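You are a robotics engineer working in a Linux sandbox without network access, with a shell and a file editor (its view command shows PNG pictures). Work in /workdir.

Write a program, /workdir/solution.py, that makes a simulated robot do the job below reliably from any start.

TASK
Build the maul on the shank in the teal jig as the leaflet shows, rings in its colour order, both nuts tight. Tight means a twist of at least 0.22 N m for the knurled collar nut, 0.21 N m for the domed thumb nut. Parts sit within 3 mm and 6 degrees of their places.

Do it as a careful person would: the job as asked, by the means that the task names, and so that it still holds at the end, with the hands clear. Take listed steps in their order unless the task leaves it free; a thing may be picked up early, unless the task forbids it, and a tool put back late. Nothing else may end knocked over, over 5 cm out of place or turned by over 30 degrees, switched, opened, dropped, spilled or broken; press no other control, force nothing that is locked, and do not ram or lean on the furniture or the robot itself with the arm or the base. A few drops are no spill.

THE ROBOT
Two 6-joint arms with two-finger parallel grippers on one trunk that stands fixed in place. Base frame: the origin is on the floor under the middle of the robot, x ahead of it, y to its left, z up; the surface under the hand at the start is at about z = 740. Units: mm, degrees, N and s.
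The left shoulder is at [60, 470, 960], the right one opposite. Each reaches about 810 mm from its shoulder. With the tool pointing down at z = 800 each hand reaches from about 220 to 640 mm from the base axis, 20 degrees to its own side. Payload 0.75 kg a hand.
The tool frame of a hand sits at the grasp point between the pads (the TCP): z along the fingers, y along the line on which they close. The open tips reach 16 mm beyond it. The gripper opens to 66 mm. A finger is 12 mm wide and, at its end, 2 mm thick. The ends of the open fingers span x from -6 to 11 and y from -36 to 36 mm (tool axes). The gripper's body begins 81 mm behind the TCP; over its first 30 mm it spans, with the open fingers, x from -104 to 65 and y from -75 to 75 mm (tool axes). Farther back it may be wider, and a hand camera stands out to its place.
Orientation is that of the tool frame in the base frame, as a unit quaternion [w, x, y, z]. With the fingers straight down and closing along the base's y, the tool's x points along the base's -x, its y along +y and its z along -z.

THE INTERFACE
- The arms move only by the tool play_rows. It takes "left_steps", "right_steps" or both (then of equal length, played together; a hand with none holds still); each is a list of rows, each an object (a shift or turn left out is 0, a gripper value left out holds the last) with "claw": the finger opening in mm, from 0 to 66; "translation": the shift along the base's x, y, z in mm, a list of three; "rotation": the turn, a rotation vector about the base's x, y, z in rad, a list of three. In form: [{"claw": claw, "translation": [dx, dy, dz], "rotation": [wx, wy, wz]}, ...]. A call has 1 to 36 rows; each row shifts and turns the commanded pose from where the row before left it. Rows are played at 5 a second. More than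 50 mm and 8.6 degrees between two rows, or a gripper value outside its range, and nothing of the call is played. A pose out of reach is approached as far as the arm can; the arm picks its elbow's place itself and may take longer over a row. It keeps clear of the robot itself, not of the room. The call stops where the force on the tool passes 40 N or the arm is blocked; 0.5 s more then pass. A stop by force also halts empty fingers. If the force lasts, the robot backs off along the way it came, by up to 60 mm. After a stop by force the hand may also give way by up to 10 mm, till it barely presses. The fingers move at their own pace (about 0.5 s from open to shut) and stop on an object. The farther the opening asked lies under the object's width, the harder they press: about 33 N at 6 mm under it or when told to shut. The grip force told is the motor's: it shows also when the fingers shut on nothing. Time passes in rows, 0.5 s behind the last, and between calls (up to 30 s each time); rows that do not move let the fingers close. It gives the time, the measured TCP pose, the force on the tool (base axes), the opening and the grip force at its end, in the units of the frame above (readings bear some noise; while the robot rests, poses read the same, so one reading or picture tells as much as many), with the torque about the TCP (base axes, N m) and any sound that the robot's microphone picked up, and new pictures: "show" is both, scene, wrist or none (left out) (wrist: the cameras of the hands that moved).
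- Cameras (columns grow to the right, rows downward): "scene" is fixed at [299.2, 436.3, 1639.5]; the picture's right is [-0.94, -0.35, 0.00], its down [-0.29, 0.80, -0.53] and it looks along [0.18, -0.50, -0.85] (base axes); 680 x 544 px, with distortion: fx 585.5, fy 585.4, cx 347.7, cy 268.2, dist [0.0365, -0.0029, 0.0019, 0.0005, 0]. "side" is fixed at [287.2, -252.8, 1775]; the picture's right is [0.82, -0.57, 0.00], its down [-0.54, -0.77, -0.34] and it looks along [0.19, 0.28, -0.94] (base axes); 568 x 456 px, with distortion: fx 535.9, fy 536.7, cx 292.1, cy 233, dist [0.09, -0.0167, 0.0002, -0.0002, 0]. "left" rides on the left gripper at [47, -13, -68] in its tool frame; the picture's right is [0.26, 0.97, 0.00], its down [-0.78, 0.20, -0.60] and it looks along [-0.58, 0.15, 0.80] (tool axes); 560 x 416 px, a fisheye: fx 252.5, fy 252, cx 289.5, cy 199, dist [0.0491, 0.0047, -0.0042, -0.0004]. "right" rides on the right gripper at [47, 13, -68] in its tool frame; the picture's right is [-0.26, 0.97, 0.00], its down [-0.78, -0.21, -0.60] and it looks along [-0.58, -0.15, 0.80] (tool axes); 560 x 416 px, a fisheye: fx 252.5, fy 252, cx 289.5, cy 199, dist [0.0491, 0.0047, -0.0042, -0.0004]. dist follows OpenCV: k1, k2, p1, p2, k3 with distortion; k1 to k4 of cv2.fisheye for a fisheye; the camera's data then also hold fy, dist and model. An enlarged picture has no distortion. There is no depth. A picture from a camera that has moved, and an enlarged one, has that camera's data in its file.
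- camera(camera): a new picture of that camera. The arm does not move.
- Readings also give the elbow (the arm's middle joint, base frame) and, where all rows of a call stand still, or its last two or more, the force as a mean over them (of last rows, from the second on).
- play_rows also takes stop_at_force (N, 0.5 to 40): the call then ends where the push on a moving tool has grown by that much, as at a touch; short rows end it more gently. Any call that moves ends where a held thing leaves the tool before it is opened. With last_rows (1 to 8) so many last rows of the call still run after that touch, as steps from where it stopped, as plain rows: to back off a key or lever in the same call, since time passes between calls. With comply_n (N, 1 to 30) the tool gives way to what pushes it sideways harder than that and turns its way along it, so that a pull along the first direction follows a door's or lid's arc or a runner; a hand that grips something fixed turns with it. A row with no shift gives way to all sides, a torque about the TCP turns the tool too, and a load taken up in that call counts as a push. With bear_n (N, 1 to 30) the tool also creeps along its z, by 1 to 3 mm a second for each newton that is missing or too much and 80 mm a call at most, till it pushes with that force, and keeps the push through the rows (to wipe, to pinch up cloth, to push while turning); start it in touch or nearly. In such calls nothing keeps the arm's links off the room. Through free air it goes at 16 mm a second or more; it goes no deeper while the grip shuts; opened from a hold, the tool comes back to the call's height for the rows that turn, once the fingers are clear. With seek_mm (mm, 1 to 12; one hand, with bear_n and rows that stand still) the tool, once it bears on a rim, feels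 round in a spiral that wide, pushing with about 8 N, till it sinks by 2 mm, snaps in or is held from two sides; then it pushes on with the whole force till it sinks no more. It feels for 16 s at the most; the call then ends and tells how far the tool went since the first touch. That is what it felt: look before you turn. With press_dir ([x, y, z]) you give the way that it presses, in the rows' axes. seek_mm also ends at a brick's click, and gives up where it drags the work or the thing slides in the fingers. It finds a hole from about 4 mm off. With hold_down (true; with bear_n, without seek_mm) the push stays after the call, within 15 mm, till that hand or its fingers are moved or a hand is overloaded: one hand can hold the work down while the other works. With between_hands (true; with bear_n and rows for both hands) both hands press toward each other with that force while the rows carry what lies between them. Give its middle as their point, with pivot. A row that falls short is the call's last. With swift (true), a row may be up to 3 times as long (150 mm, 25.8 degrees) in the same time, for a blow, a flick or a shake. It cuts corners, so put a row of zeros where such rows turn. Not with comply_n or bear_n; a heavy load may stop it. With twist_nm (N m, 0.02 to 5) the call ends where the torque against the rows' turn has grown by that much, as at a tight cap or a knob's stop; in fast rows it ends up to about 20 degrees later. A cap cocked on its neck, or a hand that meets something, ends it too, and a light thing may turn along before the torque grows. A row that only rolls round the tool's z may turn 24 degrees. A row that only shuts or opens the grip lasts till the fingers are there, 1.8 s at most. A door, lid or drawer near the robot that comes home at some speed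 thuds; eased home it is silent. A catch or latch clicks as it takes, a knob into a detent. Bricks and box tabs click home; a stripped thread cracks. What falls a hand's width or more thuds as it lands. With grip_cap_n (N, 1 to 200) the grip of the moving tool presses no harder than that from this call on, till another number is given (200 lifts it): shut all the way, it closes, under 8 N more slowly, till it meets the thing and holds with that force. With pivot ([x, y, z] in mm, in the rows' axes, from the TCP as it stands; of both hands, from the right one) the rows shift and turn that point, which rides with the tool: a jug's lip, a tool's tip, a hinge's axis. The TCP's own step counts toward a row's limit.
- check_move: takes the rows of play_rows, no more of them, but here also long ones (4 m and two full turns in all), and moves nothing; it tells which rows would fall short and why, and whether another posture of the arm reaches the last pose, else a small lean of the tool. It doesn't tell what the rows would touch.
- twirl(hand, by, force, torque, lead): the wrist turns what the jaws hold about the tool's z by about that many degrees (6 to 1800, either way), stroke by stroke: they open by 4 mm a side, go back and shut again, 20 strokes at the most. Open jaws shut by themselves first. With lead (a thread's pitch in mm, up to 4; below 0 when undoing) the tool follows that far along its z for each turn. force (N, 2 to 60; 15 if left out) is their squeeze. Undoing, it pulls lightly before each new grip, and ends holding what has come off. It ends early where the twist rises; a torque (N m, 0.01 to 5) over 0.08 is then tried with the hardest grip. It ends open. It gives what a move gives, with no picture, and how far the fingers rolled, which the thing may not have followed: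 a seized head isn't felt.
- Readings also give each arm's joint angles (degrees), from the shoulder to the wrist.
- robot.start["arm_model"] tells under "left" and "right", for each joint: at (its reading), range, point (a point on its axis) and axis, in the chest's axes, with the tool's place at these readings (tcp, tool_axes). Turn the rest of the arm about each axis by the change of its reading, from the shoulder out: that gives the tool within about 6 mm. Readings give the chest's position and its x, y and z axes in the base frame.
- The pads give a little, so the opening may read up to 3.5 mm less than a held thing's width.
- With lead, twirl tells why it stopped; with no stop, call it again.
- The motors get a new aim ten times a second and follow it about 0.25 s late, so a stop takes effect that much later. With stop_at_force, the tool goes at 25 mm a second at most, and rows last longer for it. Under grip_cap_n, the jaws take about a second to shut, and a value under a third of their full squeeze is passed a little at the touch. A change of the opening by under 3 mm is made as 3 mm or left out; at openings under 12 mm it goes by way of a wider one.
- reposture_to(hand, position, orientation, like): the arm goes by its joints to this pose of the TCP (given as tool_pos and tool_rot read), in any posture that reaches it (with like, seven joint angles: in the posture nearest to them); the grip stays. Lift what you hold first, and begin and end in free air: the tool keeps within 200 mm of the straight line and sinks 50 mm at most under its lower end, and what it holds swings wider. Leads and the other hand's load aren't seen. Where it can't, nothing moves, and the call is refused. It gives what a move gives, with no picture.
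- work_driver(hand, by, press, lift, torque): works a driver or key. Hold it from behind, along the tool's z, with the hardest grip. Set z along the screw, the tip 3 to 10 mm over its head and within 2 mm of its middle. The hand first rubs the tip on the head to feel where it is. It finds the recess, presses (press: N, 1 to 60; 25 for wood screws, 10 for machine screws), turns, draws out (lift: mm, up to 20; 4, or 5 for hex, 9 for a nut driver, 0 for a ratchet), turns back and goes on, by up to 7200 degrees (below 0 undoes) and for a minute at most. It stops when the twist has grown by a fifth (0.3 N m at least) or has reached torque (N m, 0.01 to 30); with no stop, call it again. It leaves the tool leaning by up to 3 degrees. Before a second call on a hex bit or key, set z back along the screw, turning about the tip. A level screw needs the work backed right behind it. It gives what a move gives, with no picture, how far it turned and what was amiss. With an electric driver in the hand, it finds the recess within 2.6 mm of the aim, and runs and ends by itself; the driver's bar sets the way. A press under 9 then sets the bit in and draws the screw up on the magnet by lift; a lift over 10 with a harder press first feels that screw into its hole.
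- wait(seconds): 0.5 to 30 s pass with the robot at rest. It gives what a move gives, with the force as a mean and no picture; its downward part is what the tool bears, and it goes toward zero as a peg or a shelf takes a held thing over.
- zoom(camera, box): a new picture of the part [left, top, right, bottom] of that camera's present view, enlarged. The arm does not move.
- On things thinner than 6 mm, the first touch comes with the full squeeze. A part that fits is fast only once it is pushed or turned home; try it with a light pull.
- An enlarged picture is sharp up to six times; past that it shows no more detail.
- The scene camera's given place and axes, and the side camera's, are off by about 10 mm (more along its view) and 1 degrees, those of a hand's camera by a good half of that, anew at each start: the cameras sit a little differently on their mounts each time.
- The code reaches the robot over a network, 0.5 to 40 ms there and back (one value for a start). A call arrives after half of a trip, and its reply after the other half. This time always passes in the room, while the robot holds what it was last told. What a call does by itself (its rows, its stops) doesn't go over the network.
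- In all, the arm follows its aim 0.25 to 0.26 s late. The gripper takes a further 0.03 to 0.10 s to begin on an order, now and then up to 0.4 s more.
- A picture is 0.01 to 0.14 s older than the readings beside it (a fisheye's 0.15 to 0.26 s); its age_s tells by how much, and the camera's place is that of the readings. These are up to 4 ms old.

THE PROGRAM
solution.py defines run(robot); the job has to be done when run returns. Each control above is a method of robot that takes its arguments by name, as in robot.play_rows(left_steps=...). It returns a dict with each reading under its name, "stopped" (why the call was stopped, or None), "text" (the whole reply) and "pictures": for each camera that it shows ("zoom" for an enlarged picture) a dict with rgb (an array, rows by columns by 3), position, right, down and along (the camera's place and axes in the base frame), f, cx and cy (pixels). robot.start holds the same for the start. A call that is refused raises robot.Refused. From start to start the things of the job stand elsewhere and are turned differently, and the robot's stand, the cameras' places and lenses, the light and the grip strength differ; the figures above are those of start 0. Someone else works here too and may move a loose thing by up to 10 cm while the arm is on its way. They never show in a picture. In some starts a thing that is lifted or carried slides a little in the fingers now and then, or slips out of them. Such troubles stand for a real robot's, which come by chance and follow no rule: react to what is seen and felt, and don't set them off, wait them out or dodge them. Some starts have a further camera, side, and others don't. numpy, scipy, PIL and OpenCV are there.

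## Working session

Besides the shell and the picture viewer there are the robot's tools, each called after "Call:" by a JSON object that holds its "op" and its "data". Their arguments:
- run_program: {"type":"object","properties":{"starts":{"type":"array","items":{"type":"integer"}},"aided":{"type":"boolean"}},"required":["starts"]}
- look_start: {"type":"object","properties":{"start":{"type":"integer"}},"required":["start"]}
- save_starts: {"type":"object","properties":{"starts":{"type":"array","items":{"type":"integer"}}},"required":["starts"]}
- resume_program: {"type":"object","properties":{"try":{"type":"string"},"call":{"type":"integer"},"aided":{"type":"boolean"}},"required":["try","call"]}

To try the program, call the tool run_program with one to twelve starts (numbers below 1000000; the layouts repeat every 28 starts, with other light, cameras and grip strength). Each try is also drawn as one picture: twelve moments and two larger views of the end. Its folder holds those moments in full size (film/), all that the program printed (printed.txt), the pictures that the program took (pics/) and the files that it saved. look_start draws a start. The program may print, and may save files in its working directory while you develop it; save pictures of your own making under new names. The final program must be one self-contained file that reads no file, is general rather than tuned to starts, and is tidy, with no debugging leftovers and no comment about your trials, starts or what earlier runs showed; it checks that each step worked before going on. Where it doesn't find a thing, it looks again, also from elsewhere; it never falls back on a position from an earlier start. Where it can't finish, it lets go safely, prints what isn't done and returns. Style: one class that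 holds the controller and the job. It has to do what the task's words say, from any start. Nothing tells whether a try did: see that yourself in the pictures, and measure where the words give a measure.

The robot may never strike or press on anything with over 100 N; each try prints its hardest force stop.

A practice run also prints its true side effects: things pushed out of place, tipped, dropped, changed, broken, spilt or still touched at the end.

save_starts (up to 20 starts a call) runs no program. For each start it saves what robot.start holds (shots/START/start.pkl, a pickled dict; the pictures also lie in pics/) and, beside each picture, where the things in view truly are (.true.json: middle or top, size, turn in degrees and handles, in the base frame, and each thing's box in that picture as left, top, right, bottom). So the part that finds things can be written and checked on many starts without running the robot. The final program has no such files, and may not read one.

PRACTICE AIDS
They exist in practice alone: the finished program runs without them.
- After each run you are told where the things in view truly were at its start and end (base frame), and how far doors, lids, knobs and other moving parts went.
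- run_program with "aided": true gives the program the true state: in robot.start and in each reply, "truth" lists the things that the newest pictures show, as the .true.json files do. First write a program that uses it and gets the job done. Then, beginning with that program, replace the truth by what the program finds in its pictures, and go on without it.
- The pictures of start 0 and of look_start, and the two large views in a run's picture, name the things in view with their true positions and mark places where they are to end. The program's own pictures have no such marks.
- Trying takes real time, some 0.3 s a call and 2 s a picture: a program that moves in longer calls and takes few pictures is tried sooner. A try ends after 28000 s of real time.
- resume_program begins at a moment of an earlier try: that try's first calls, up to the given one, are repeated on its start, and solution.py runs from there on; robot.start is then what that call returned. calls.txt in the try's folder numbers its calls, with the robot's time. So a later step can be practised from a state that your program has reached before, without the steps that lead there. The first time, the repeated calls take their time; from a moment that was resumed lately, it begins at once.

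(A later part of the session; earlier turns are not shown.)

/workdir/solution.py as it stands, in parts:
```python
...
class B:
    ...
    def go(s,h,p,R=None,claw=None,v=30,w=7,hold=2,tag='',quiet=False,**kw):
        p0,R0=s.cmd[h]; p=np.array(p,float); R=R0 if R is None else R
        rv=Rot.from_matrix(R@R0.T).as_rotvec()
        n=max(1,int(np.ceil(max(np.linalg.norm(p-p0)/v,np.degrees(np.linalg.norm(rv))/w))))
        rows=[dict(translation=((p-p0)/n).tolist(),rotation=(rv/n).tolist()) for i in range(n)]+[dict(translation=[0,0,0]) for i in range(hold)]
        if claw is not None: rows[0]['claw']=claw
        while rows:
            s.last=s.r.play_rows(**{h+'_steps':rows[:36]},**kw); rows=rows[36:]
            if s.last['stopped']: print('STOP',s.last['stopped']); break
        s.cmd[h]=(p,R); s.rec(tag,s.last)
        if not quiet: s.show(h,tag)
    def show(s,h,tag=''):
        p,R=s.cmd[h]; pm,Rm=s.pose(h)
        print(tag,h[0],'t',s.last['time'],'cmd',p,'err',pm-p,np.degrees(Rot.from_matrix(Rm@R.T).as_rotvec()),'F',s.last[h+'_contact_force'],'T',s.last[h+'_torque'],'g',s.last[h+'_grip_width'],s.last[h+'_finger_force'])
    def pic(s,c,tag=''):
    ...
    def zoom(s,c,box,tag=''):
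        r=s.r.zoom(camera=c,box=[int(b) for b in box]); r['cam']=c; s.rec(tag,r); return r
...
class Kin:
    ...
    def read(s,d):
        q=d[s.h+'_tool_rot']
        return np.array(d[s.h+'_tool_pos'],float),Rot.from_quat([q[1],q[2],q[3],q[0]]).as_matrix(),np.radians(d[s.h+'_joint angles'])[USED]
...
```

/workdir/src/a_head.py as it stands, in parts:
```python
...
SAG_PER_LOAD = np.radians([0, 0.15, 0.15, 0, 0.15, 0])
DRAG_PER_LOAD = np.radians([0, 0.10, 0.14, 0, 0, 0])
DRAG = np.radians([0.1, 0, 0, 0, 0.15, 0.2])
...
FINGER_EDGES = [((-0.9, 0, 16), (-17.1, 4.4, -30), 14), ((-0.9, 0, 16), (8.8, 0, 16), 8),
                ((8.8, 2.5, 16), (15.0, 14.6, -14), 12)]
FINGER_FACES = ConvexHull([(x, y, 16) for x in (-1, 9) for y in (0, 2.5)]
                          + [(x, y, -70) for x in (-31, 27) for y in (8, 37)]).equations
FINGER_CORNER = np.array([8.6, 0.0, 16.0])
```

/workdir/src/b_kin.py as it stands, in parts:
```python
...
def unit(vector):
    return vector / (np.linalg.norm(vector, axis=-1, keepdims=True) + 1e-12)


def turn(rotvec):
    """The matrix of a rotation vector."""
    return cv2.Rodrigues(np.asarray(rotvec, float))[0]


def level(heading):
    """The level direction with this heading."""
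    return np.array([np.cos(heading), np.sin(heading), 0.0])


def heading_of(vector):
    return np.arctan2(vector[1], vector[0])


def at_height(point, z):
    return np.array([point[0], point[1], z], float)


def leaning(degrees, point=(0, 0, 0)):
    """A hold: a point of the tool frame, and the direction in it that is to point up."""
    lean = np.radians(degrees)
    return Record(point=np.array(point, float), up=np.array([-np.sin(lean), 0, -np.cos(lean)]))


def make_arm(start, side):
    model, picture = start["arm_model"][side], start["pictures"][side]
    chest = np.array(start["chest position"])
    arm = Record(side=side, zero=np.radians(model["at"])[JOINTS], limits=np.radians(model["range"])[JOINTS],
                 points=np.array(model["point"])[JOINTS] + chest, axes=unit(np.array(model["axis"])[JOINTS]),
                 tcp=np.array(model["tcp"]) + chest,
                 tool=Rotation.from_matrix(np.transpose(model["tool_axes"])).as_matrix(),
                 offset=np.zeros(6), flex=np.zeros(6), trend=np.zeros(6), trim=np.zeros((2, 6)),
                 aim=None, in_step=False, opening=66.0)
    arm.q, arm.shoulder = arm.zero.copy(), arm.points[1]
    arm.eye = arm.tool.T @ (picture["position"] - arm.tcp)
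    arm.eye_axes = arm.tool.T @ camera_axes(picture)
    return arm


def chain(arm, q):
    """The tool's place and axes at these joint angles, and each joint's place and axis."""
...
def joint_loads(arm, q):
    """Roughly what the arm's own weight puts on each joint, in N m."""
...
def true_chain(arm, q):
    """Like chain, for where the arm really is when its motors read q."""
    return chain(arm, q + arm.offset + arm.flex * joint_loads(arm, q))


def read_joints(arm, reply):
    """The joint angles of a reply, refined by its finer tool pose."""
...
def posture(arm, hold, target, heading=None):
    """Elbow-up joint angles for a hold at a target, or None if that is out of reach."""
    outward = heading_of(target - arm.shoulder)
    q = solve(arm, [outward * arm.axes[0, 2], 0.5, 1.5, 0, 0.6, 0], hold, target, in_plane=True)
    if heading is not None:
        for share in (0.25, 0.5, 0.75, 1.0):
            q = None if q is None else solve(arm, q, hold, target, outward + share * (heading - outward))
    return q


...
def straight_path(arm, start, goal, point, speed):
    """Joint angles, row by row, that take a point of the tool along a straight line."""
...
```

```bash
cd /workdir; cat > src/c_vis.py <<'E'


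# ---------------------------------------------------------------- cameras

def camera_axes(picture):
    return Rotation.from_matrix(np.column_stack([picture["right"], picture["down"], picture["along"]])).as_matrix()


def make_view(picture):
    lab = cv2.cvtColor(cv2.GaussianBlur(picture["rgb"].astype(np.float32) / 255, (0, 0), 0.8), cv2.COLOR_RGB2Lab)
    return Record(rgb=picture["rgb"], lab=lab, eye=np.array(picture["position"], float), axes=camera_axes(picture),
                  focal=np.array([picture["f"], picture.get("fy", picture["f"])]),
                  centre=np.array([picture["cx"], picture["cy"]]), model=picture.get("model"),
                  dist=picture.get("dist"), hands=[], fields={}, arm=None, q=None)


def lens(view, local):
    """Pixels of points in the camera's own axes."""
    k = view.dist
    if view.model == "fisheye":
        radius = np.hypot(local[..., 0], local[..., 1]) + 1e-9
        angle = np.arctan2(radius, local[..., 2])
        a2 = np.minimum(angle ** 2, 2.2)
        flat = local[..., :2] * (angle * (1 + a2 * (k[0] + a2 * (k[1] + a2 * (k[2] + a2 * k[3])))) / radius)[..., None]
    else:
        flat = local[..., :2] / np.maximum(local[..., 2:], 1e-3)
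        if view.model:
            r2 = np.minimum((flat ** 2).sum(-1, keepdims=True), 1.5)
            flat = flat * (1 + r2 * (k[0] + r2 * k[1]))
    return flat * view.focal + view.centre


def project(view, points):
    return lens(view, (points - view.eye) @ view.axes)


def scale_at(view, point):
    """Pixels per mm at a point."""
    return view.focal[0] / np.linalg.norm(point - view.eye)


def sample(image, pixels):
    """Interpolated values of an image at an array of pixels."""
    if not pixels.size:
        return np.zeros(pixels.shape[:-1] + image.shape[2:])
    grid = np.clip(pixels, -9, 9999).astype(np.float32).reshape(len(pixels), -1, 2)
    values = [cv2.remap(image, grid[i:i + 30000], None, cv2.INTER_LINEAR, borderMode=cv2.BORDER_REPLICATE)
              for i in range(0, len(grid), 30000)]
    return np.concatenate(values).reshape(pixels.shape[:-1] + image.shape[2:])


def in_sight(view, points):
    """Which points are inside the picture and not behind a finger."""
    pixels = project(view, points)
    seen = np.all((pixels > 4) & (pixels < np.array(view.rgb.shape[1::-1]) - 5), axis=-1)
    seen &= unit(points - view.eye) @ view.axes[:, 2] > np.cos(np.radians(58))
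    for tcp, tool, opening in view.hands:
        for side in (-1, 1):
            eye, ends = [(p - tcp) @ tool * [1, side, 1] - [0, opening / 2, 0] for p in (view.eye, points)]
            outside = FINGER_FACES[:, :3] @ eye + FINGER_FACES[:, 3] - 0.7
            rate = (ends - eye) @ FINGER_FACES[:, :3].T + 1e-12
            enter = np.where(rate < 0, -outside / rate, 0).max(-1)
            leave = np.where(rate > 0, -outside / rate, 1).min(-1)
            seen &= enter >= leave
    return seen


def edge_field(view, blur):
    """The doubled direction of the picture's edges, near 1 long on clear edges and 0 elsewhere."""
    blur = max(1.0, round(2 * blur) / 2)
    if blur not in view.fields:
        dx, dy = [cv2.Sobel(view.lab, cv2.CV_32F, *order, scale=1 / 8) for order in ((1, 0), (0, 1))]
        xx, xy, yy = (dx * dx).sum(2), (dx * dy).sum(2), (dy * dy).sum(2)
        tensor = np.dstack([xx - yy, 2 * xy, xx + yy]) / np.sqrt(xx + yy + 0.3)[..., None]
        tensor = cv2.GaussianBlur(tensor, (0, 0), 0.7 * blur)
        view.fields[blur] = tensor[..., :2] / (tensor[..., 2:] + 1.5 / np.sqrt(blur))
    return view.fields[blur]


def across(view, points, tangents):
    """Pixels of points on an outline, and the outline's normals in the picture."""
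    pixels = project(view, points)
    along = unit(project(view, points + 0.1 * tangents) - pixels)
    return pixels, along[..., ::-1] * [1, -1]


def edge_scores(view, points, tangents, shifts, blur):
    """How well each point of an outline lies along an edge, for each of its shifts."""
    normals = across(view, points, tangents)[1]
    doubled = np.c_[normals[:, 0] ** 2 - normals[:, 1] ** 2, 2 * normals[:, 0] * normals[:, 1]]
    return (sample(edge_field(view, blur), project(view, points + shifts[:, None])) * doubled).sum(2)


def nearest_edges(view, points, tangents, reach):
    """The edge pixels within reach across an outline, the outline's normals, and a weight for each."""
    pixels, normals = across(view, points, tangents)
    steps = np.arange(-np.ceil(reach) - 1.5, np.ceil(reach) + 1.6, 0.5)
    strips = sample(view.lab, pixels[:, None] + steps[:, None] * normals[:, None])
    slopes, steps = np.linalg.norm(strips[:, 2:] - strips[:, :-2], axis=2), steps[2:-2]
    before, here, after = slopes[:, :-2], slopes[:, 1:-1], slopes[:, 2:]
    peaks = here * ((here >= before) & (here >= after))
    best = np.arange(len(pixels)), np.argmax(np.sqrt(peaks) * np.exp(-0.5 * (steps / reach) ** 2), axis=1)
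    bend = np.minimum(before[best] - 2 * here[best] + after[best], -1e-6)
    found = steps[best[1]] + np.clip(0.25 * (before[best] - after[best]) / bend, -0.5, 0.5)
    return pixels + normals * found[:, None], normals, peaks[best] ** 2 / (peaks[best] ** 2 + 4)


def grid(reaches, step):
    """Shifts that fill a box with these half sizes."""
    axes = [np.arange(-np.floor(reach / step), np.floor(reach / step) + 1) * step for reach in reaches]
    return np.stack(np.meshgrid(*axes, indexing="ij"), -1).reshape(-1, 3)


def finger_outline(opening):
    """Points and tangents along the edges of both fingers, and a point inside the finger for each."""
    points, tangents, insides = [], [], []
    for side in (-1, 1):
        for first, last, count in FINGER_EDGES:
            first, last, inside = (np.array([first, last, (4, 0, 4)]) + [0, opening / 2, 0]) * [1, side, 1]
            points.append(first + (last - first) * np.linspace(0.12, 0.88, count)[:, None])
            tangents.append(np.tile(unit(last - first), (count, 1)))
            insides.append(np.tile(inside, (count, 1)))
    return np.vstack(points), np.vstack(tangents), np.vstack(insides)


def fit_mount(view, opening):
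    """Moves a hand camera's view, given in the tool frame, to where the open fingers show it to be."""
    points, tangents, insides = finger_outline(opening)
    pixels, normals = across(view, points, tangents)
    normals *= np.sign(((pixels - project(view, insides)) * normals).sum(1, keepdims=True))
    shifts = grid((18, 18, 18), 1.2)
    pixels, light = project(view, points - shifts[:, None]), np.minimum(view.lab[..., 0], 40)
    contrast = (sample(light, pixels + 3 * normals) - sample(light, pixels - 3 * normals)).sum(1)
    eye, axes, change = view.eye, view.axes, np.r_[shifts[contrast.argmax()], 0, 0, 0]

    def misses(change, edges, normals, weights):
        view.eye, view.axes = eye + change[:3], turn(np.radians(change[3:])) @ axes
        gaps = ((project(view, points) - edges) * normals).sum(1) * weights
        return np.r_[gaps / 0.3, change[:3] / 8, change[3:] / 0.4]

    view.eye = eye + change[:3]
    for reach in (6, 3, 2):
        found = nearest_edges(view, points, tangents, reach)
        change = least_squares(misses, change, args=found, loss="cauchy", f_scale=reach).x
        left = misses(change, *found)
    return np.median(np.abs(left)) * 0.3
E
cat > src/e_ctl.py <<'E'


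# ---------------------------------------------------------------- the controller and the job

class MaulBuilder:
    def __init__(self, robot):
        self.robot = robot
        self.arms = {side: make_arm(robot.start, side) for side in ("left", "right")}
        self.note(robot.start)

    # ------------------------------------------------------------ moving

    def note(self, reply):
        self.reply = reply
        for arm in self.arms.values():
            arm.q = read_joints(arm, reply)
            arm.opening = reply[arm.side + "_grip_width"]

    @staticmethod
    def lag(arm, q):
        """By how much the joints rest off their command, given the way that each last moved."""
        loads = joint_loads(arm, q)
        trim = arm.trim[0] * (1 - arm.trend) / 2 + arm.trim[1] * (1 + arm.trend) / 2
        return SAG_PER_LOAD * loads - arm.trend * (DRAG + DRAG_PER_LOAD * np.abs(loads)) + trim

    def reposture(self, arm, q):
        """Goes to q through free air, which also makes the arm's command exactly known."""
        arm.trend = np.clip((q - arm.q) / np.radians(0.5), -1, 1)
        arm.trim[:] = 0
        aim = q - self.lag(arm, q)
        tcp, tool = chain(arm, aim)[:2]
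        self.note(self.robot.reposture_to(hand=arm.side, position=tcp.tolist(),
                                          orientation=np.roll(Rotation.from_matrix(tool).as_quat(), 1).tolist(),
                                          like=np.insert(np.degrees(aim), 2, 0).tolist()))
        arm.aim, arm.in_step = aim, True

    def play(self, arm, aims, claw=None, **options):
        """Commands these joint angles, row by row. Tells whether all rows were played."""
        for first in range(0, len(aims), 36):
            chunk, rows = aims[first:first + 36], []
            tcp, tool = chain(arm, arm.aim)[:2]
            for aim in chunk:
                next_tcp, next_tool = chain(arm, aim)[:2]
                rows.append({"translation": (next_tcp - tcp).tolist(),
                             "rotation": Rotation.from_matrix(next_tool @ tool.T).as_rotvec().tolist()})
                tcp, tool = next_tcp, next_tool
            if claw is not None and not first:
                rows[0]["claw"] = float(claw)
            self.note(self.robot.play_rows(**{arm.side + "_steps": rows}, **options))
            arm.aim = chunk[-1]
            if self.reply["stopped"] or "out of reach" in self.reply["text"]:
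                arm.trend, arm.in_step = np.zeros(6), False
                arm.aim = arm.q - self.lag(arm, arm.q)
                return False
        return True

    def follow(self, arm, path, learn=True, rest=0, **options):
        """Moves along joint angles, commanding ahead of the joints' sag and friction."""
        aims, last = [], arm.q
        for q in path:
            arm.trend = np.clip(arm.trend + np.clip((q - last) / np.radians(0.08), -1.2, 1.2), -1, 1)
            aims.append(q - self.lag(arm, q))
            last = q
        played = self.play(arm, aims + aims[-1:] * rest, **options)
        if played and learn:
            miss = np.clip(arm.q - last, -0.015, 0.015) * [1, 1, 1, 0, 1, 0]
            arm.trim = 0.9 * arm.trim + 0.5 * miss * np.array([1 - arm.trend, 1 + arm.trend]) / 2
        return played

    def move(self, arm, q, point=np.zeros(3), speed=140, **options):
        return self.follow(arm, straight_path(arm, arm.q, q, point, speed), **options)

    def grip(self, arm, opening, **options):
        self.play(arm, [arm.aim] * 2, claw=opening, **options)

    # ------------------------------------------------------------ looking

    def place_view(self, view):
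        """Sets a hand camera's view to where the calibrated arm had that camera."""
        tcp, tool = true_chain(view.arm, view.q)[:2]
        view.eye, view.axes = tcp + tool @ view.arm.eye, tool @ view.arm.eye_axes
        view.hands[0] = (tcp, tool, view.hands[0][2])

    def hand_view(self, arm, picture):
        view = make_view(picture)
        view.arm, view.q = arm, arm.q
        view.hands = [true_chain(a, a.q)[:2] + (a.opening,) for a in sorted(self.arms.values(), key=lambda a: a is not arm)]
        self.place_view(view)
        return view

    def look(self, arm):
        return self.hand_view(arm, self.robot.camera(camera=arm.side)["pictures"][arm.side])

    def look_closely(self, arm, point, radius):
        """An enlarged view of a hand's camera on a ball round a point."""
        wide = self.hand_view(arm, self.robot.start["pictures"][arm.side])
        half = np.clip(radius * scale_at(wide, point), 45, 200)
        centre = np.clip(project(wide, point), half, np.array(wide.rgb.shape[1::-1]) - half)
        box = [int(v) for v in np.r_[centre - half, centre + half]]
        return self.hand_view(arm, self.robot.zoom(camera=arm.side, box=box)["pictures"]["zoom"])
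E
cat > dev/wrap.py <<'E'


# ================= development harness =================
import pickle, time, copy, traceback, os
np.set_printoptions(precision=2, suppress=True, linewidth=200)
class Tap:
    def __init__(s, robot):
        s._r = robot; s.start = robot.start; s.Refused = robot.Refused; s.log = []; s.n = 0
    def __getattr__(s, name):
        f = getattr(s._r, name)
        def call(**kw):
            r = f(**kw); s.n += 1
            s.log.append((name, kw, r))
            return r
        return call
E
cat > dev/e4.py <<'E'
class Dev(MaulBuilder):
    moves=[]; shots=[]
    def follow(self, arm, path, **kw):
        r=MaulBuilder.follow(self, arm, path, **kw)
        self.moves.append(dict(side=arm.side,q=arm.q,aim=arm.aim,goal=path[-1],trend=arm.trend.copy(),loads=joint_loads(arm,arm.q),n=len(path),ok=r,tag=self.tag,err=chain(arm,arm.q)[0]-chain(arm,path[-1])[0]))
        if not r: print('NOT PLAYED',self.reply['stopped'],np.degrees(arm.q))
        return r
    def hand_view(self,arm,picture):
        v=MaulBuilder.hand_view(self,arm,picture)
        if picture is not self.robot.start['pictures'][arm.side]: self.shots.append(dict(side=arm.side,picture=picture,reply={k:x for k,x in self.reply.items() if k!='pictures'},tag=self.tag))
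        return v
def run(robot):
    b=Dev(robot); b.tag='survey'
    try:
        S=np.array([515,-80,958.])
        for a,c in((b.arms['left'],[530,165,750]),(b.arms['right'],[540,-330,750])):
            c=np.array(c,float); o=heading_of(c-a.shoulder)
            a.home=posture(a,leaning(10),at_height(a.shoulder+340*level(np.radians(25)*a.axes[0,2]),1030))
            b.reposture(a,a.home)
        for a,c in((b.arms['left'],[530,165,750]),(b.arms['right'],[540,-330,750])):
            b.tag='home'; b.look(a); b.tag='survey'
            c=np.array(c,float); o=heading_of(c-a.shoulder); sg=a.axes[0,2]
            for back,side,z,th,dh in((130,0,930,5,None),(60,-50,870,20,None),(100,50,860,40,None),(60,0,870,25,35),(60,0,870,25,-35)):
                hd=None if dh is None else o+np.radians(dh)
                T=at_height(c-back*level(o if hd is None else hd)+sg*side*level(o+np.pi/2),z)
                b.move(a,posture(a,leaning(th),T,hd),rest=1); b.look(a)
            o=heading_of(S-a.shoulder); b.tag='shank'
            for back,z,th,dh in((220,960,5,None),(130,900,25,None),(90,1000,30,None),(0,1000,47,None))+(((30,1000,30,45),(30,1000,30,-45)) if sg>0 else ()):
                hd=None if dh is None else o+np.radians(dh)
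                b.move(a,posture(a,leaning(th,FINGER_CORNER),at_height(S-back*level(o if hd is None else hd),z),hd),rest=1); b.look(a)
                if back==130: b.look_closely(a,at_height(S,840),40)
                if back==0: b.look_closely(a,at_height(S,945),30)
            b.tag='fine'; rg=np.random.default_rng(0); h=leaning(47 if sg<0 else 35,FINGER_CORNER)
            for i in range(4):
                b.tag='up'; b.move(a,posture(a,h,at_height(S,1010)),h.point)
                T=S+rg.normal(size=3)*1.5; b.tag='fine'
                for z in(1000,995,991,987): b.move(a,posture(a,h,at_height(T,z)),h.point,speed=20)
            b.tag='up'; b.move(a,a.home)
        L,R=b.arms['left'],b.arms['right']; b.tag='gripper'
        b.move(L,posture(L,leaning(47),np.array([430,20,950.]))); b.move(R,posture(R,leaning(50),np.array([330,-130,980.]),np.radians(75)),rest=1)
        b.look(R); b.look_closely(R,np.array([400,60,1000.]),110)
    finally:
        pickle.dump(dict(start=robot.start,moves=b.moves,shots=b.shots),open('log.pkl','wb'))
E
cat src/a_head.py src/b_kin.py src/c_vis.py src/e_ctl.py dev/wrap.py dev/e4.py > solution.py; python3 -c "
import pickle,numpy as np
exec(open('solution.py').read())
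st=pickle.load(open('shots/0/start.pkl','rb')); R=make_arm(st,'right'); print(np.degrees(posture(R,leaning(50),np.array([330,-130,980.]),np.radians(75))), joint_loads(R,np.radians([55,38,82,15,29,-24])))"
```

```text
[ 39.82  -3.16 124.18  62.57  29.8  -83.55] [ 0.    7.71  3.47 -0.1   0.45  0.  ]
```

Call:
{"op": "run_program", "data": {"starts": [3,4,5,6], "aided": true}}

```text
start 3: the program ran to its end; ended at 138 s after 94 calls; force stops 0; side effects: none; picture: runs/010_start3/film.png
truly, at the start (base frame, mm): maul head middle [594.0, -329.0, 776.0], turned 70.0 degrees; steel head washer middle [551.0, -449.0, 757.0], turned 70.0 degrees; black leather ring middle [517.0, 133.0, 751.0], turned 90.0 degrees; red leather ring middle [452.0, 263.0, 751.0], turned 90.0 degrees; brown leather ring middle [584.0, 197.0, 751.0], turned 90.0 degrees; beige leather ring middle [451.0, 68.0, 751.0], turned 90.0 degrees; brown leather ring middle [518.0, 263.0, 751.0], turned 90.0 degrees; beige leather ring middle [583.0, 132.0, 751.0], turned 90.0 degrees; brown leather ring middle [451.0, 133.0, 751.0], turned 90.0 degrees; red leather ring middle [517.0, 68.0, 751.0], turned 90.0 degrees; black leather ring middle [584.0, 262.0, 751.0], turned 90.0 degrees; pommel ring middle [479.0, -352.0, 750.0], turned 70.0 degrees; knurled collar nut middle [503.0, -284.0, 754.0], turned 70.0 degrees; domed thumb nut middle [456.0, -418.0, 756.0], turned 70.0 degrees; maul shank middle [515.0, -80.0, 856.0], turned -90.0 degrees; blue leather ring middle [452.0, 198.0, 751.0], turned 90.0 degrees
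truly, at the end (base frame, mm): maul head middle [594.0, -329.0, 776.0], turned 70.0 degrees; steel head washer middle [551.0, -449.0, 757.0], turned 70.0 degrees; black leather ring middle [517.0, 133.0, 751.0], turned 90.0 degrees; red leather ring middle [452.0, 263.0, 751.0], turned 90.0 degrees; brown leather ring middle [584.0, 197.0, 751.0], turned 90.0 degrees; beige leather ring middle [451.0, 68.0, 751.0], turned 90.0 degrees; brown leather ring middle [518.0, 263.0, 751.0], turned 90.0 degrees; beige leather ring middle [583.0, 132.0, 751.0], turned 90.0 degrees; brown leather ring middle [451.0, 133.0, 751.0], turned 90.0 degrees; red leather ring middle [517.0, 68.0, 751.0], turned 90.0 degrees; black leather ring middle [584.0, 262.0, 751.0], turned 90.0 degrees; pommel ring middle [479.0, -352.0, 750.0], turned 70.0 degrees; knurled collar nut middle [503.0, -284.0, 754.0], turned 70.0 degrees; domed thumb nut middle [456.0, -418.0, 756.0], turned 70.0 degrees; maul shank middle [515.0, -80.0, 856.0], turned -90.0 degrees; maul jig middle [515.0, -80.0, 752.0], turned -90.0 degrees

start 4: the program ran to its end; ended at 138 s after 94 calls; force stops 0; side effects: none; picture: runs/010_start4/film.png
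truly, at the start (base frame, mm): maul head middle [554.0, -240.0, 776.0], turned 107.0 degrees; steel head washer middle [591.0, -363.0, 757.0], turned 107.0 degrees; black leather ring middle [524.0, 135.0, 751.0], turned 85.0 degrees; red leather ring middle [470.0, 270.0, 751.0], turned 85.0 degrees; brown leather ring middle [595.0, 193.0, 751.0], turned 85.0 degrees; beige leather ring middle [452.0, 76.0, 751.0], turned 85.0 degrees; brown leather ring middle [536.0, 264.0, 751.0], turned 85.0 degrees; beige leather ring middle [589.0, 129.0, 751.0], turned 85.0 degrees; brown leather ring middle [458.0, 141.0, 751.0], turned 85.0 degrees; red leather ring middle [518.0, 70.0, 751.0], turned 85.0 degrees; black leather ring middle [601.0, 258.0, 751.0], turned 85.0 degrees; pommel ring middle [476.0, -326.0, 750.0], turned 107.0 degrees; knurled collar nut middle [455.0, -257.0, 754.0], turned 107.0 degrees; domed thumb nut middle [496.0, -393.0, 756.0], turned 107.0 degrees; blue leather ring middle [464.0, 206.0, 751.0], turned 85.0 degrees; maul shank middle [515.0, -80.0, 856.0], turned -90.0 degrees
truly, at the end (base frame, mm): maul head middle [554.0, -240.0, 776.0], turned 107.0 degrees; steel head washer middle [591.0, -363.0, 757.0], turned 107.0 degrees; black leather ring middle [524.0, 135.0, 751.0], turned 85.0 degrees; red leather ring middle [470.0, 270.0, 751.0], turned 85.0 degrees; brown leather ring middle [595.0, 193.0, 751.0], turned 85.0 degrees; beige leather ring middle [452.0, 76.0, 751.0], turned 85.0 degrees; brown leather ring middle [536.0, 264.0, 751.0], turned 85.0 degrees; beige leather ring middle [589.0, 129.0, 751.0], turned 85.0 degrees; brown leather ring middle [458.0, 141.0, 751.0], turned 85.0 degrees; red leather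 ring middle [518.0, 70.0, 751.0], turned 85.0 degrees; black leather ring middle [601.0, 258.0, 751.0], turned 85.0 degrees; pommel ring middle [476.0, -326.0, 750.0], turned 107.0 degrees; knurled collar nut middle [455.0, -257.0, 754.0], turned 107.0 degrees; domed thumb nut middle [496.0, -393.0, 756.0], turned 107.0 degrees; maul shank middle [515.0, -80.0, 856.0], turned -90.0 degrees; maul jig middle [515.0, -80.0, 752.0], turned -90.0 degrees

start 5: the program crashed; ended at 31 s after 23 calls; force stops 0; side effects: none; picture: runs/010_start5/film.png
truly, at the start (base frame, mm): maul head middle [579.0, -272.0, 776.0], turned 81.0 degrees; steel head washer middle [560.0, -398.0, 757.0], turned 81.0 degrees; black leather ring middle [561.0, 135.0, 751.0], turned 96.0 degrees; red leather ring middle [482.0, 257.0, 751.0], turned 96.0 degrees; brown leather ring middle [620.0, 206.0, 751.0], turned 96.0 degrees; beige leather ring middle [502.0, 63.0, 751.0], turned 96.0 degrees; brown leather ring middle [547.0, 264.0, 751.0], turned 96.0 degrees; beige leather ring middle [627.0, 142.0, 751.0], turned 96.0 degrees; brown leather ring middle [495.0, 128.0, 751.0], turned 96.0 degrees; red leather ring middle [568.0, 70.0, 751.0], turned 96.0 degrees; black leather ring middle [613.0, 271.0, 751.0], turned 96.0 degrees; pommel ring middle [471.0, -316.0, 750.0], turned 81.0 degrees; knurled collar nut middle [482.0, -245.0, 754.0], turned 81.0 degrees; domed thumb nut middle [461.0, -385.0, 756.0], turned 81.0 degrees; maul shank middle [515.0, -80.0, 856.0], turned -90.0 degrees; maul jig middle [515.0, -80.0, 752.0], turned -90.0 degrees
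truly, at the end (base frame, mm): maul head middle [579.0, -272.0, 776.0], turned 81.0 degrees; steel head washer middle [560.0, -398.0, 757.0], turned 81.0 degrees; black leather ring middle [561.0, 135.0, 751.0], turned 96.0 degrees; red leather ring middle [482.0, 257.0, 751.0], turned 96.0 degrees; brown leather ring middle [620.0, 206.0, 751.0], turned 96.0 degrees; beige leather ring middle [502.0, 63.0, 751.0], turned 96.0 degrees; brown leather ring middle [547.0, 264.0, 751.0], turned 96.0 degrees; beige leather ring middle [627.0, 142.0, 751.0], turned 96.0 degrees; brown leather ring middle [495.0, 128.0, 751.0], turned 96.0 degrees; red leather ring middle [568.0, 70.0, 751.0], turned 96.0 degrees; black leather ring middle [613.0, 271.0, 751.0], turned 96.0 degrees; pommel ring middle [471.0, -316.0, 750.0], turned 81.0 degrees; knurled collar nut middle [482.0, -245.0, 754.0], turned 81.0 degrees; domed thumb nut middle [461.0, -385.0, 756.0], turned 81.0 degrees; maul shank middle [515.0, -80.0, 856.0], turned -90.0 degrees; maul jig middle [515.0, -80.0, 752.0], turned -90.0 degrees
Traceback (most recent call last):
  File "solution.py", line 467, in run
    b.tag='up'; b.move(a,posture(a,h,at_height(S,1010)),h.point)
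                ~~~~~~^^^^^^^^^^^^^^^^^^^^^^^^^^^^^^^^^^^^^^^^^^
  File "solution.py", line 388, in move
    return self.follow(arm, straight_path(arm, arm.q, q, point, speed), **options)
                            ~~~~~~~~~~~~~^^^^^^^^^^^^^^^^^^^^^^^^^^^^^
  File "solution.py", line 161, in straight_path
    ends = [true_chain(arm, q)[:2] for q in (start, goal)]
            ~~~~~~~~~~^^^^^^^^
  File "solution.py", line 105, in true_chain
    return chain(arm, q + arm.offset + arm.flex * joint_loads(arm, q))
                      ~~^~~~~~~~~~~~
TypeError: unsupported operand type(s) for +: 'NoneType' and 'float'

start 6: the program crashed; ended at 31 s after 23 calls; force stops 0; side effects: none; picture: runs/010_start6/film.png
truly, at the start (base frame, mm): maul head middle [594.0, -289.0, 776.0], turned 59.0 degrees; steel head washer middle [529.0, -399.0, 757.0], turned 59.0 degrees; black leather ring middle [526.0, 130.0, 751.0], turned 75.0 degrees; red leather ring middle [497.0, 273.0, 751.0], turned 75.0 degrees; brown leather ring middle [607.0, 175.0, 751.0], turned 75.0 degrees; beige leather ring middle [445.0, 85.0, 751.0], turned 75.0 degrees; brown leather ring middle [560.0, 255.0, 751.0], turned 75.0 degrees; beige leather ring middle [590.0, 113.0, 751.0], turned 75.0 degrees; brown leather ring middle [462.0, 147.0, 751.0], turned 75.0 degrees; red leather ring middle [509.0, 67.0, 751.0], turned 75.0 degrees; black leather ring middle [624.0, 238.0, 751.0], turned 75.0 degrees; pommel ring middle [477.0, -290.0, 750.0], turned 59.0 degrees; knurled collar nut middle [514.0, -228.0, 754.0], turned 59.0 degrees; domed thumb nut middle [442.0, -350.0, 756.0], turned 59.0 degrees; maul shank middle [515.0, -80.0, 856.0], turned -90.0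 degrees; blue leather ring middle [480.0, 210.0, 751.0], turned 75.0 degrees
truly, at the end (base frame, mm): maul head middle [594.0, -289.0, 776.0], turned 59.0 degrees; steel head washer middle [529.0, -399.0, 757.0], turned 59.0 degrees; black leather ring middle [526.0, 130.0, 751.0], turned 75.0 degrees; red leather ring middle [497.0, 273.0, 751.0], turned 75.0 degrees; brown leather ring middle [607.0, 175.0, 751.0], turned 75.0 degrees; beige leather ring middle [445.0, 85.0, 751.0], turned 75.0 degrees; brown leather ring middle [560.0, 255.0, 751.0], turned 75.0 degrees; beige leather ring middle [590.0, 113.0, 751.0], turned 75.0 degrees; brown leather ring middle [462.0, 147.0, 751.0], turned 75.0 degrees; red leather ring middle [509.0, 67.0, 751.0], turned 75.0 degrees; black leather ring middle [624.0, 238.0, 751.0], turned 75.0 degrees; pommel ring middle [477.0, -290.0, 750.0], turned 59.0 degrees; knurled collar nut middle [514.0, -228.0, 754.0], turned 59.0 degrees; domed thumb nut middle [442.0, -350.0, 756.0], turned 59.0 degrees; maul shank middle [515.0, -80.0, 856.0], turned -90.0 degrees; maul jig middle [515.0, -80.0, 752.0], turned -90.0 degrees
Traceback (most recent call last):
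  File "solution.py", line 467, in run
    b.tag='up'; b.move(a,posture(a,h,at_height(S,1010)),h.point)
                ~~~~~~^^^^^^^^^^^^^^^^^^^^^^^^^^^^^^^^^^^^^^^^^^
  File "solution.py", line 388, in move
    return self.follow(arm, straight_path(arm, arm.q, q, point, speed), **options)
                            ~~~~~~~~~~~~~^^^^^^^^^^^^^^^^^^^^^^^^^^^^^
  File "solution.py", line 161, in straight_path
    ends = [true_chain(arm, q)[:2] for q in (start, goal)]
            ~~~~~~~~~~^^^^^^^^
  File "solution.py", line 105, in true_chain
    return chain(arm, q + arm.offset + arm.flex * joint_loads(arm, q))
                      ~~^~~~~~~~~~~~
TypeError: unsupported operand type(s) for +: 'NoneType' and 'float'
```

```bash
cd /workdir && ls && ls src dev runs && cat src/a_head.py src/b_kin.py
```

```text
dev
pics
runs
shots
solution.py
src
start0
dev:
a1.py
a2.py
a3.py
a4.py
a5.py
a6.py
a7.py
a8.py
base.py
base2.py
cal_005_start0.pkl
cal_005_start1.pkl
e1.py
e2.py
e3.py
e4.py
kin.py
m.png
mont.py
plot.py
summ.py
t_kin.py
vis.py
wrap.py

runs:
003_start0
004_start0
005_start0
005_start1
006_start2
007_start2
008_start2
009_start2
010_start3
010_start4
010_start5
010_start6

src:
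a_head.py
b_kin.py
c_vis.py
e_ctl.py
"""Builds the leather-handled maul on the shank in the teal jig.

Neither arm gets over the shank with the tool straight down, so all parts are carried in a leaning
hand and the nuts are turned in strokes about the shank. The arms and hand cameras are calibrated
on the things on the table, and each part is measured against the shank before it is threaded.
Lengths are in mm; angles are in rad unless a name or comment says degrees.
"""
from types import SimpleNamespace as Record

import cv2
import numpy as np
from scipy.ndimage import maximum_filter
from scipy.optimize import least_squares
from scipy.spatial import ConvexHull
from scipy.spatial.transform import Rotation

UP = np.array([0.0, 0.0, 1.0])
TABLE_Z = 740.0
BOARD_Z = 746.0
JIG_Z = 764.0
SEAT_Z = 765.0
TIP_Z = 958.0

# The arms: the six joints in use, their sag and friction in degrees (fixed, and per N m of load).
JOINTS = [0, 1, 3, 4, 5, 6]
SAG_PER_LOAD = np.radians([0, 0.15, 0.15, 0, 0.15, 0])
DRAG_PER_LOAD = np.radians([0, 0.10, 0.14, 0, 0, 0])
DRAG = np.radians([0.1, 0, 0, 0, 0.15, 0.2])

# A finger in the tool frame, with y counted outward from its pad.
FINGER_EDGES = [((-0.9, 0, 16), (-17.1, 4.4, -30), 14), ((-0.9, 0, 16), (8.8, 0, 16), 8),
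                ((8.8, 2.5, 16), (15.0, 14.6, -14), 12)]
FINGER_FACES = ConvexHull([(x, y, 16) for x in (-1, 9) for y in (0, 2.5)]
                          + [(x, y, -70) for x in (-31, 27) for y in (8, 37)]).equations
FINGER_CORNER = np.array([8.6, 0.0, 16.0])


# ---------------------------------------------------------------- kinematics

def unit(vector):
    return vector / (np.linalg.norm(vector, axis=-1, keepdims=True) + 1e-12)


def turn(rotvec):
    """The matrix of a rotation vector."""
    return cv2.Rodrigues(np.asarray(rotvec, float))[0]


def level(heading):
    """The level direction with this heading."""
    return np.array([np.cos(heading), np.sin(heading), 0.0])


def heading_of(vector):
    return np.arctan2(vector[1], vector[0])


def at_height(point, z):
    return np.array([point[0], point[1], z], float)


def leaning(degrees, point=(0, 0, 0)):
    """A hold: a point of the tool frame, and the direction in it that is to point up."""
    lean = np.radians(degrees)
    return Record(point=np.array(point, float), up=np.array([-np.sin(lean), 0, -np.cos(lean)]))


def make_arm(start, side):
    model, picture = start["arm_model"][side], start["pictures"][side]
    chest = np.array(start["chest position"])
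    arm = Record(side=side, zero=np.radians(model["at"])[JOINTS], limits=np.radians(model["range"])[JOINTS],
                 points=np.array(model["point"])[JOINTS] + chest, axes=unit(np.array(model["axis"])[JOINTS]),
                 tcp=np.array(model["tcp"]) + chest,
                 tool=Rotation.from_matrix(np.transpose(model["tool_axes"])).as_matrix(),
                 offset=np.zeros(6), flex=np.zeros(6), trend=np.zeros(6), trim=np.zeros((2, 6)),
                 aim=None, in_step=False, opening=66.0)
    arm.q, arm.shoulder = arm.zero.copy(), arm.points[1]
    arm.eye = arm.tool.T @ (picture["position"] - arm.tcp)
    arm.eye_axes = arm.tool.T @ camera_axes(picture)
    return arm


def chain(arm, q):
    """The tool's place and axes at these joint angles, and each joint's place and axis."""
    rotation, shift = np.eye(3), np.zeros(3)
    points, axes = np.empty((6, 3)), np.empty((6, 3))
    for i in range(6):
        points[i], axes[i] = rotation @ arm.points[i] + shift, rotation @ arm.axes[i]
        rotation = rotation @ turn(arm.axes[i] * (q[i] - arm.zero[i]))
        shift = points[i] - rotation @ arm.points[i]
    return rotation @ arm.tcp + shift, rotation @ arm.tool, points, axes


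def joint_loads(arm, q):
    """Roughly what the arm's own weight puts on each joint, in N m."""
    _, tool, points, axes = chain(arm, q)
    centres = np.vstack([(points[1:-1] + points[2:]) / 2, points[5] - 25 * tool[:, 0]])
    weights = np.triu(np.ones((6, 5)), -1) * [8.0, 3.2, 4.0, 1.1, 6.0]
    levers = (weights @ centres - weights.sum(1)[:, None] * points) / 1000
    return axes[:, 1] * levers[:, 0] - axes[:, 0] * levers[:, 1]


def true_chain(arm, q):
    """Like chain, for where the arm really is when its motors read q."""
    return chain(arm, q + arm.offset + arm.flex * joint_loads(arm, q))


def read_joints(arm, reply):
    """The joint angles of a reply, refined by its finer tool pose."""
    q = np.radians(reply[arm.side + "_joint angles"])[JOINTS]
    tcp, tool, points, axes = chain(arm, q)
    told = Rotation.from_quat(np.roll(reply[arm.side + "_tool_rot"], -1)).as_matrix()
    miss = np.r_[(reply[arm.side + "_tool_pos"] - tcp) / 200, Rotation.from_matrix(told @ tool.T).as_rotvec()]
    jacobian = np.vstack([np.cross(axes, tcp - points).T / 200, axes.T])
    return q + np.linalg.solve(jacobian.T @ jacobian + np.eye(6), jacobian.T @ miss)


def solve(arm, q, hold, target, heading=None, in_plane=False):
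    """Joint angles near q that bring a hold upright to a target, or None.

    The turn about the vertical is set by heading, or by an unrolled forearm (in_plane), or left free.
    """
    q = np.array(q, float)
    for _ in range(60):
        tcp, tool, points, axes = true_chain(arm, q)
        place, up = tcp + tool @ hold.point, tool @ hold.up
        miss = np.r_[target - place, -200 * up[:2]]
        jacobian = np.vstack([np.cross(axes, place - points).T, 200 * np.cross(axes, up).T[:2]])
        if heading is not None:
            miss = np.r_[miss, 200 * np.angle(np.exp(1j * (heading + np.pi / 2 - heading_of(tool[:, 1]))))]
            jacobian = np.vstack([jacobian, 200 * axes[:, 2]])
        elif in_plane:
            miss = np.r_[miss, -200 * q[3]]
            jacobian = np.vstack([jacobian, 200 * np.eye(6)[3]])
        if np.linalg.norm(miss) < 0.02:
            inside = np.all((q > arm.limits[:, 0] + 0.1) & (q < arm.limits[:, 1] - 0.1))
            return q if inside and q[2] > np.radians(30) else None
        step = jacobian.T @ np.linalg.solve(jacobian @ jacobian.T + 4 * np.eye(len(miss)), miss)
        q += step * min(1.0, 0.25 / np.abs(step).max())
    return None


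def posture(arm, hold, target, heading=None):
    """Elbow-up joint angles for a hold at a target, or None if that is out of reach."""
    outward = heading_of(target - arm.shoulder)
    q = solve(arm, [outward * arm.axes[0, 2], 0.5, 1.5, 0, 0.6, 0], hold, target, in_plane=True)
    if heading is not None:
        for share in (0.25, 0.5, 0.75, 1.0):
            q = None if q is None else solve(arm, q, hold, target, outward + share * (heading - outward))
    return q


def ease(count):
    """Shares of a move for so many rows, with a soft start and end."""
    speeds = np.minimum(np.minimum(np.arange(count) + 0.5, count - np.arange(count) - 0.5), 3.0)
    return np.cumsum(speeds) / speeds.sum()


def straight_path(arm, start, goal, point, speed):
    """Joint angles, row by row, that take a point of the tool along a straight line."""
    ends = [true_chain(arm, q)[:2] for q in (start, goal)]
    first, last = [tcp + tool @ point for tcp, tool in ends]
    count = max(np.linalg.norm(last - first) / (speed / 5), np.abs(goal - start).max() / np.radians(7),
                Rotation.from_matrix(ends[0][1].T @ ends[1][1]).magnitude() / np.radians(5.5))
    path = []
    for share in ease(int(np.ceil(count + min(count, 3))) + 1)[:-1]:
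        guess = start + share * (goal - start)
        hold = Record(point=point, up=unit((1 - share) * ends[0][1][2] + share * ends[1][1][2]))
        q = solve(arm, guess, hold, first + share * (last - first))
        path.append(guess if q is None else q)
    return path + [goal]
```

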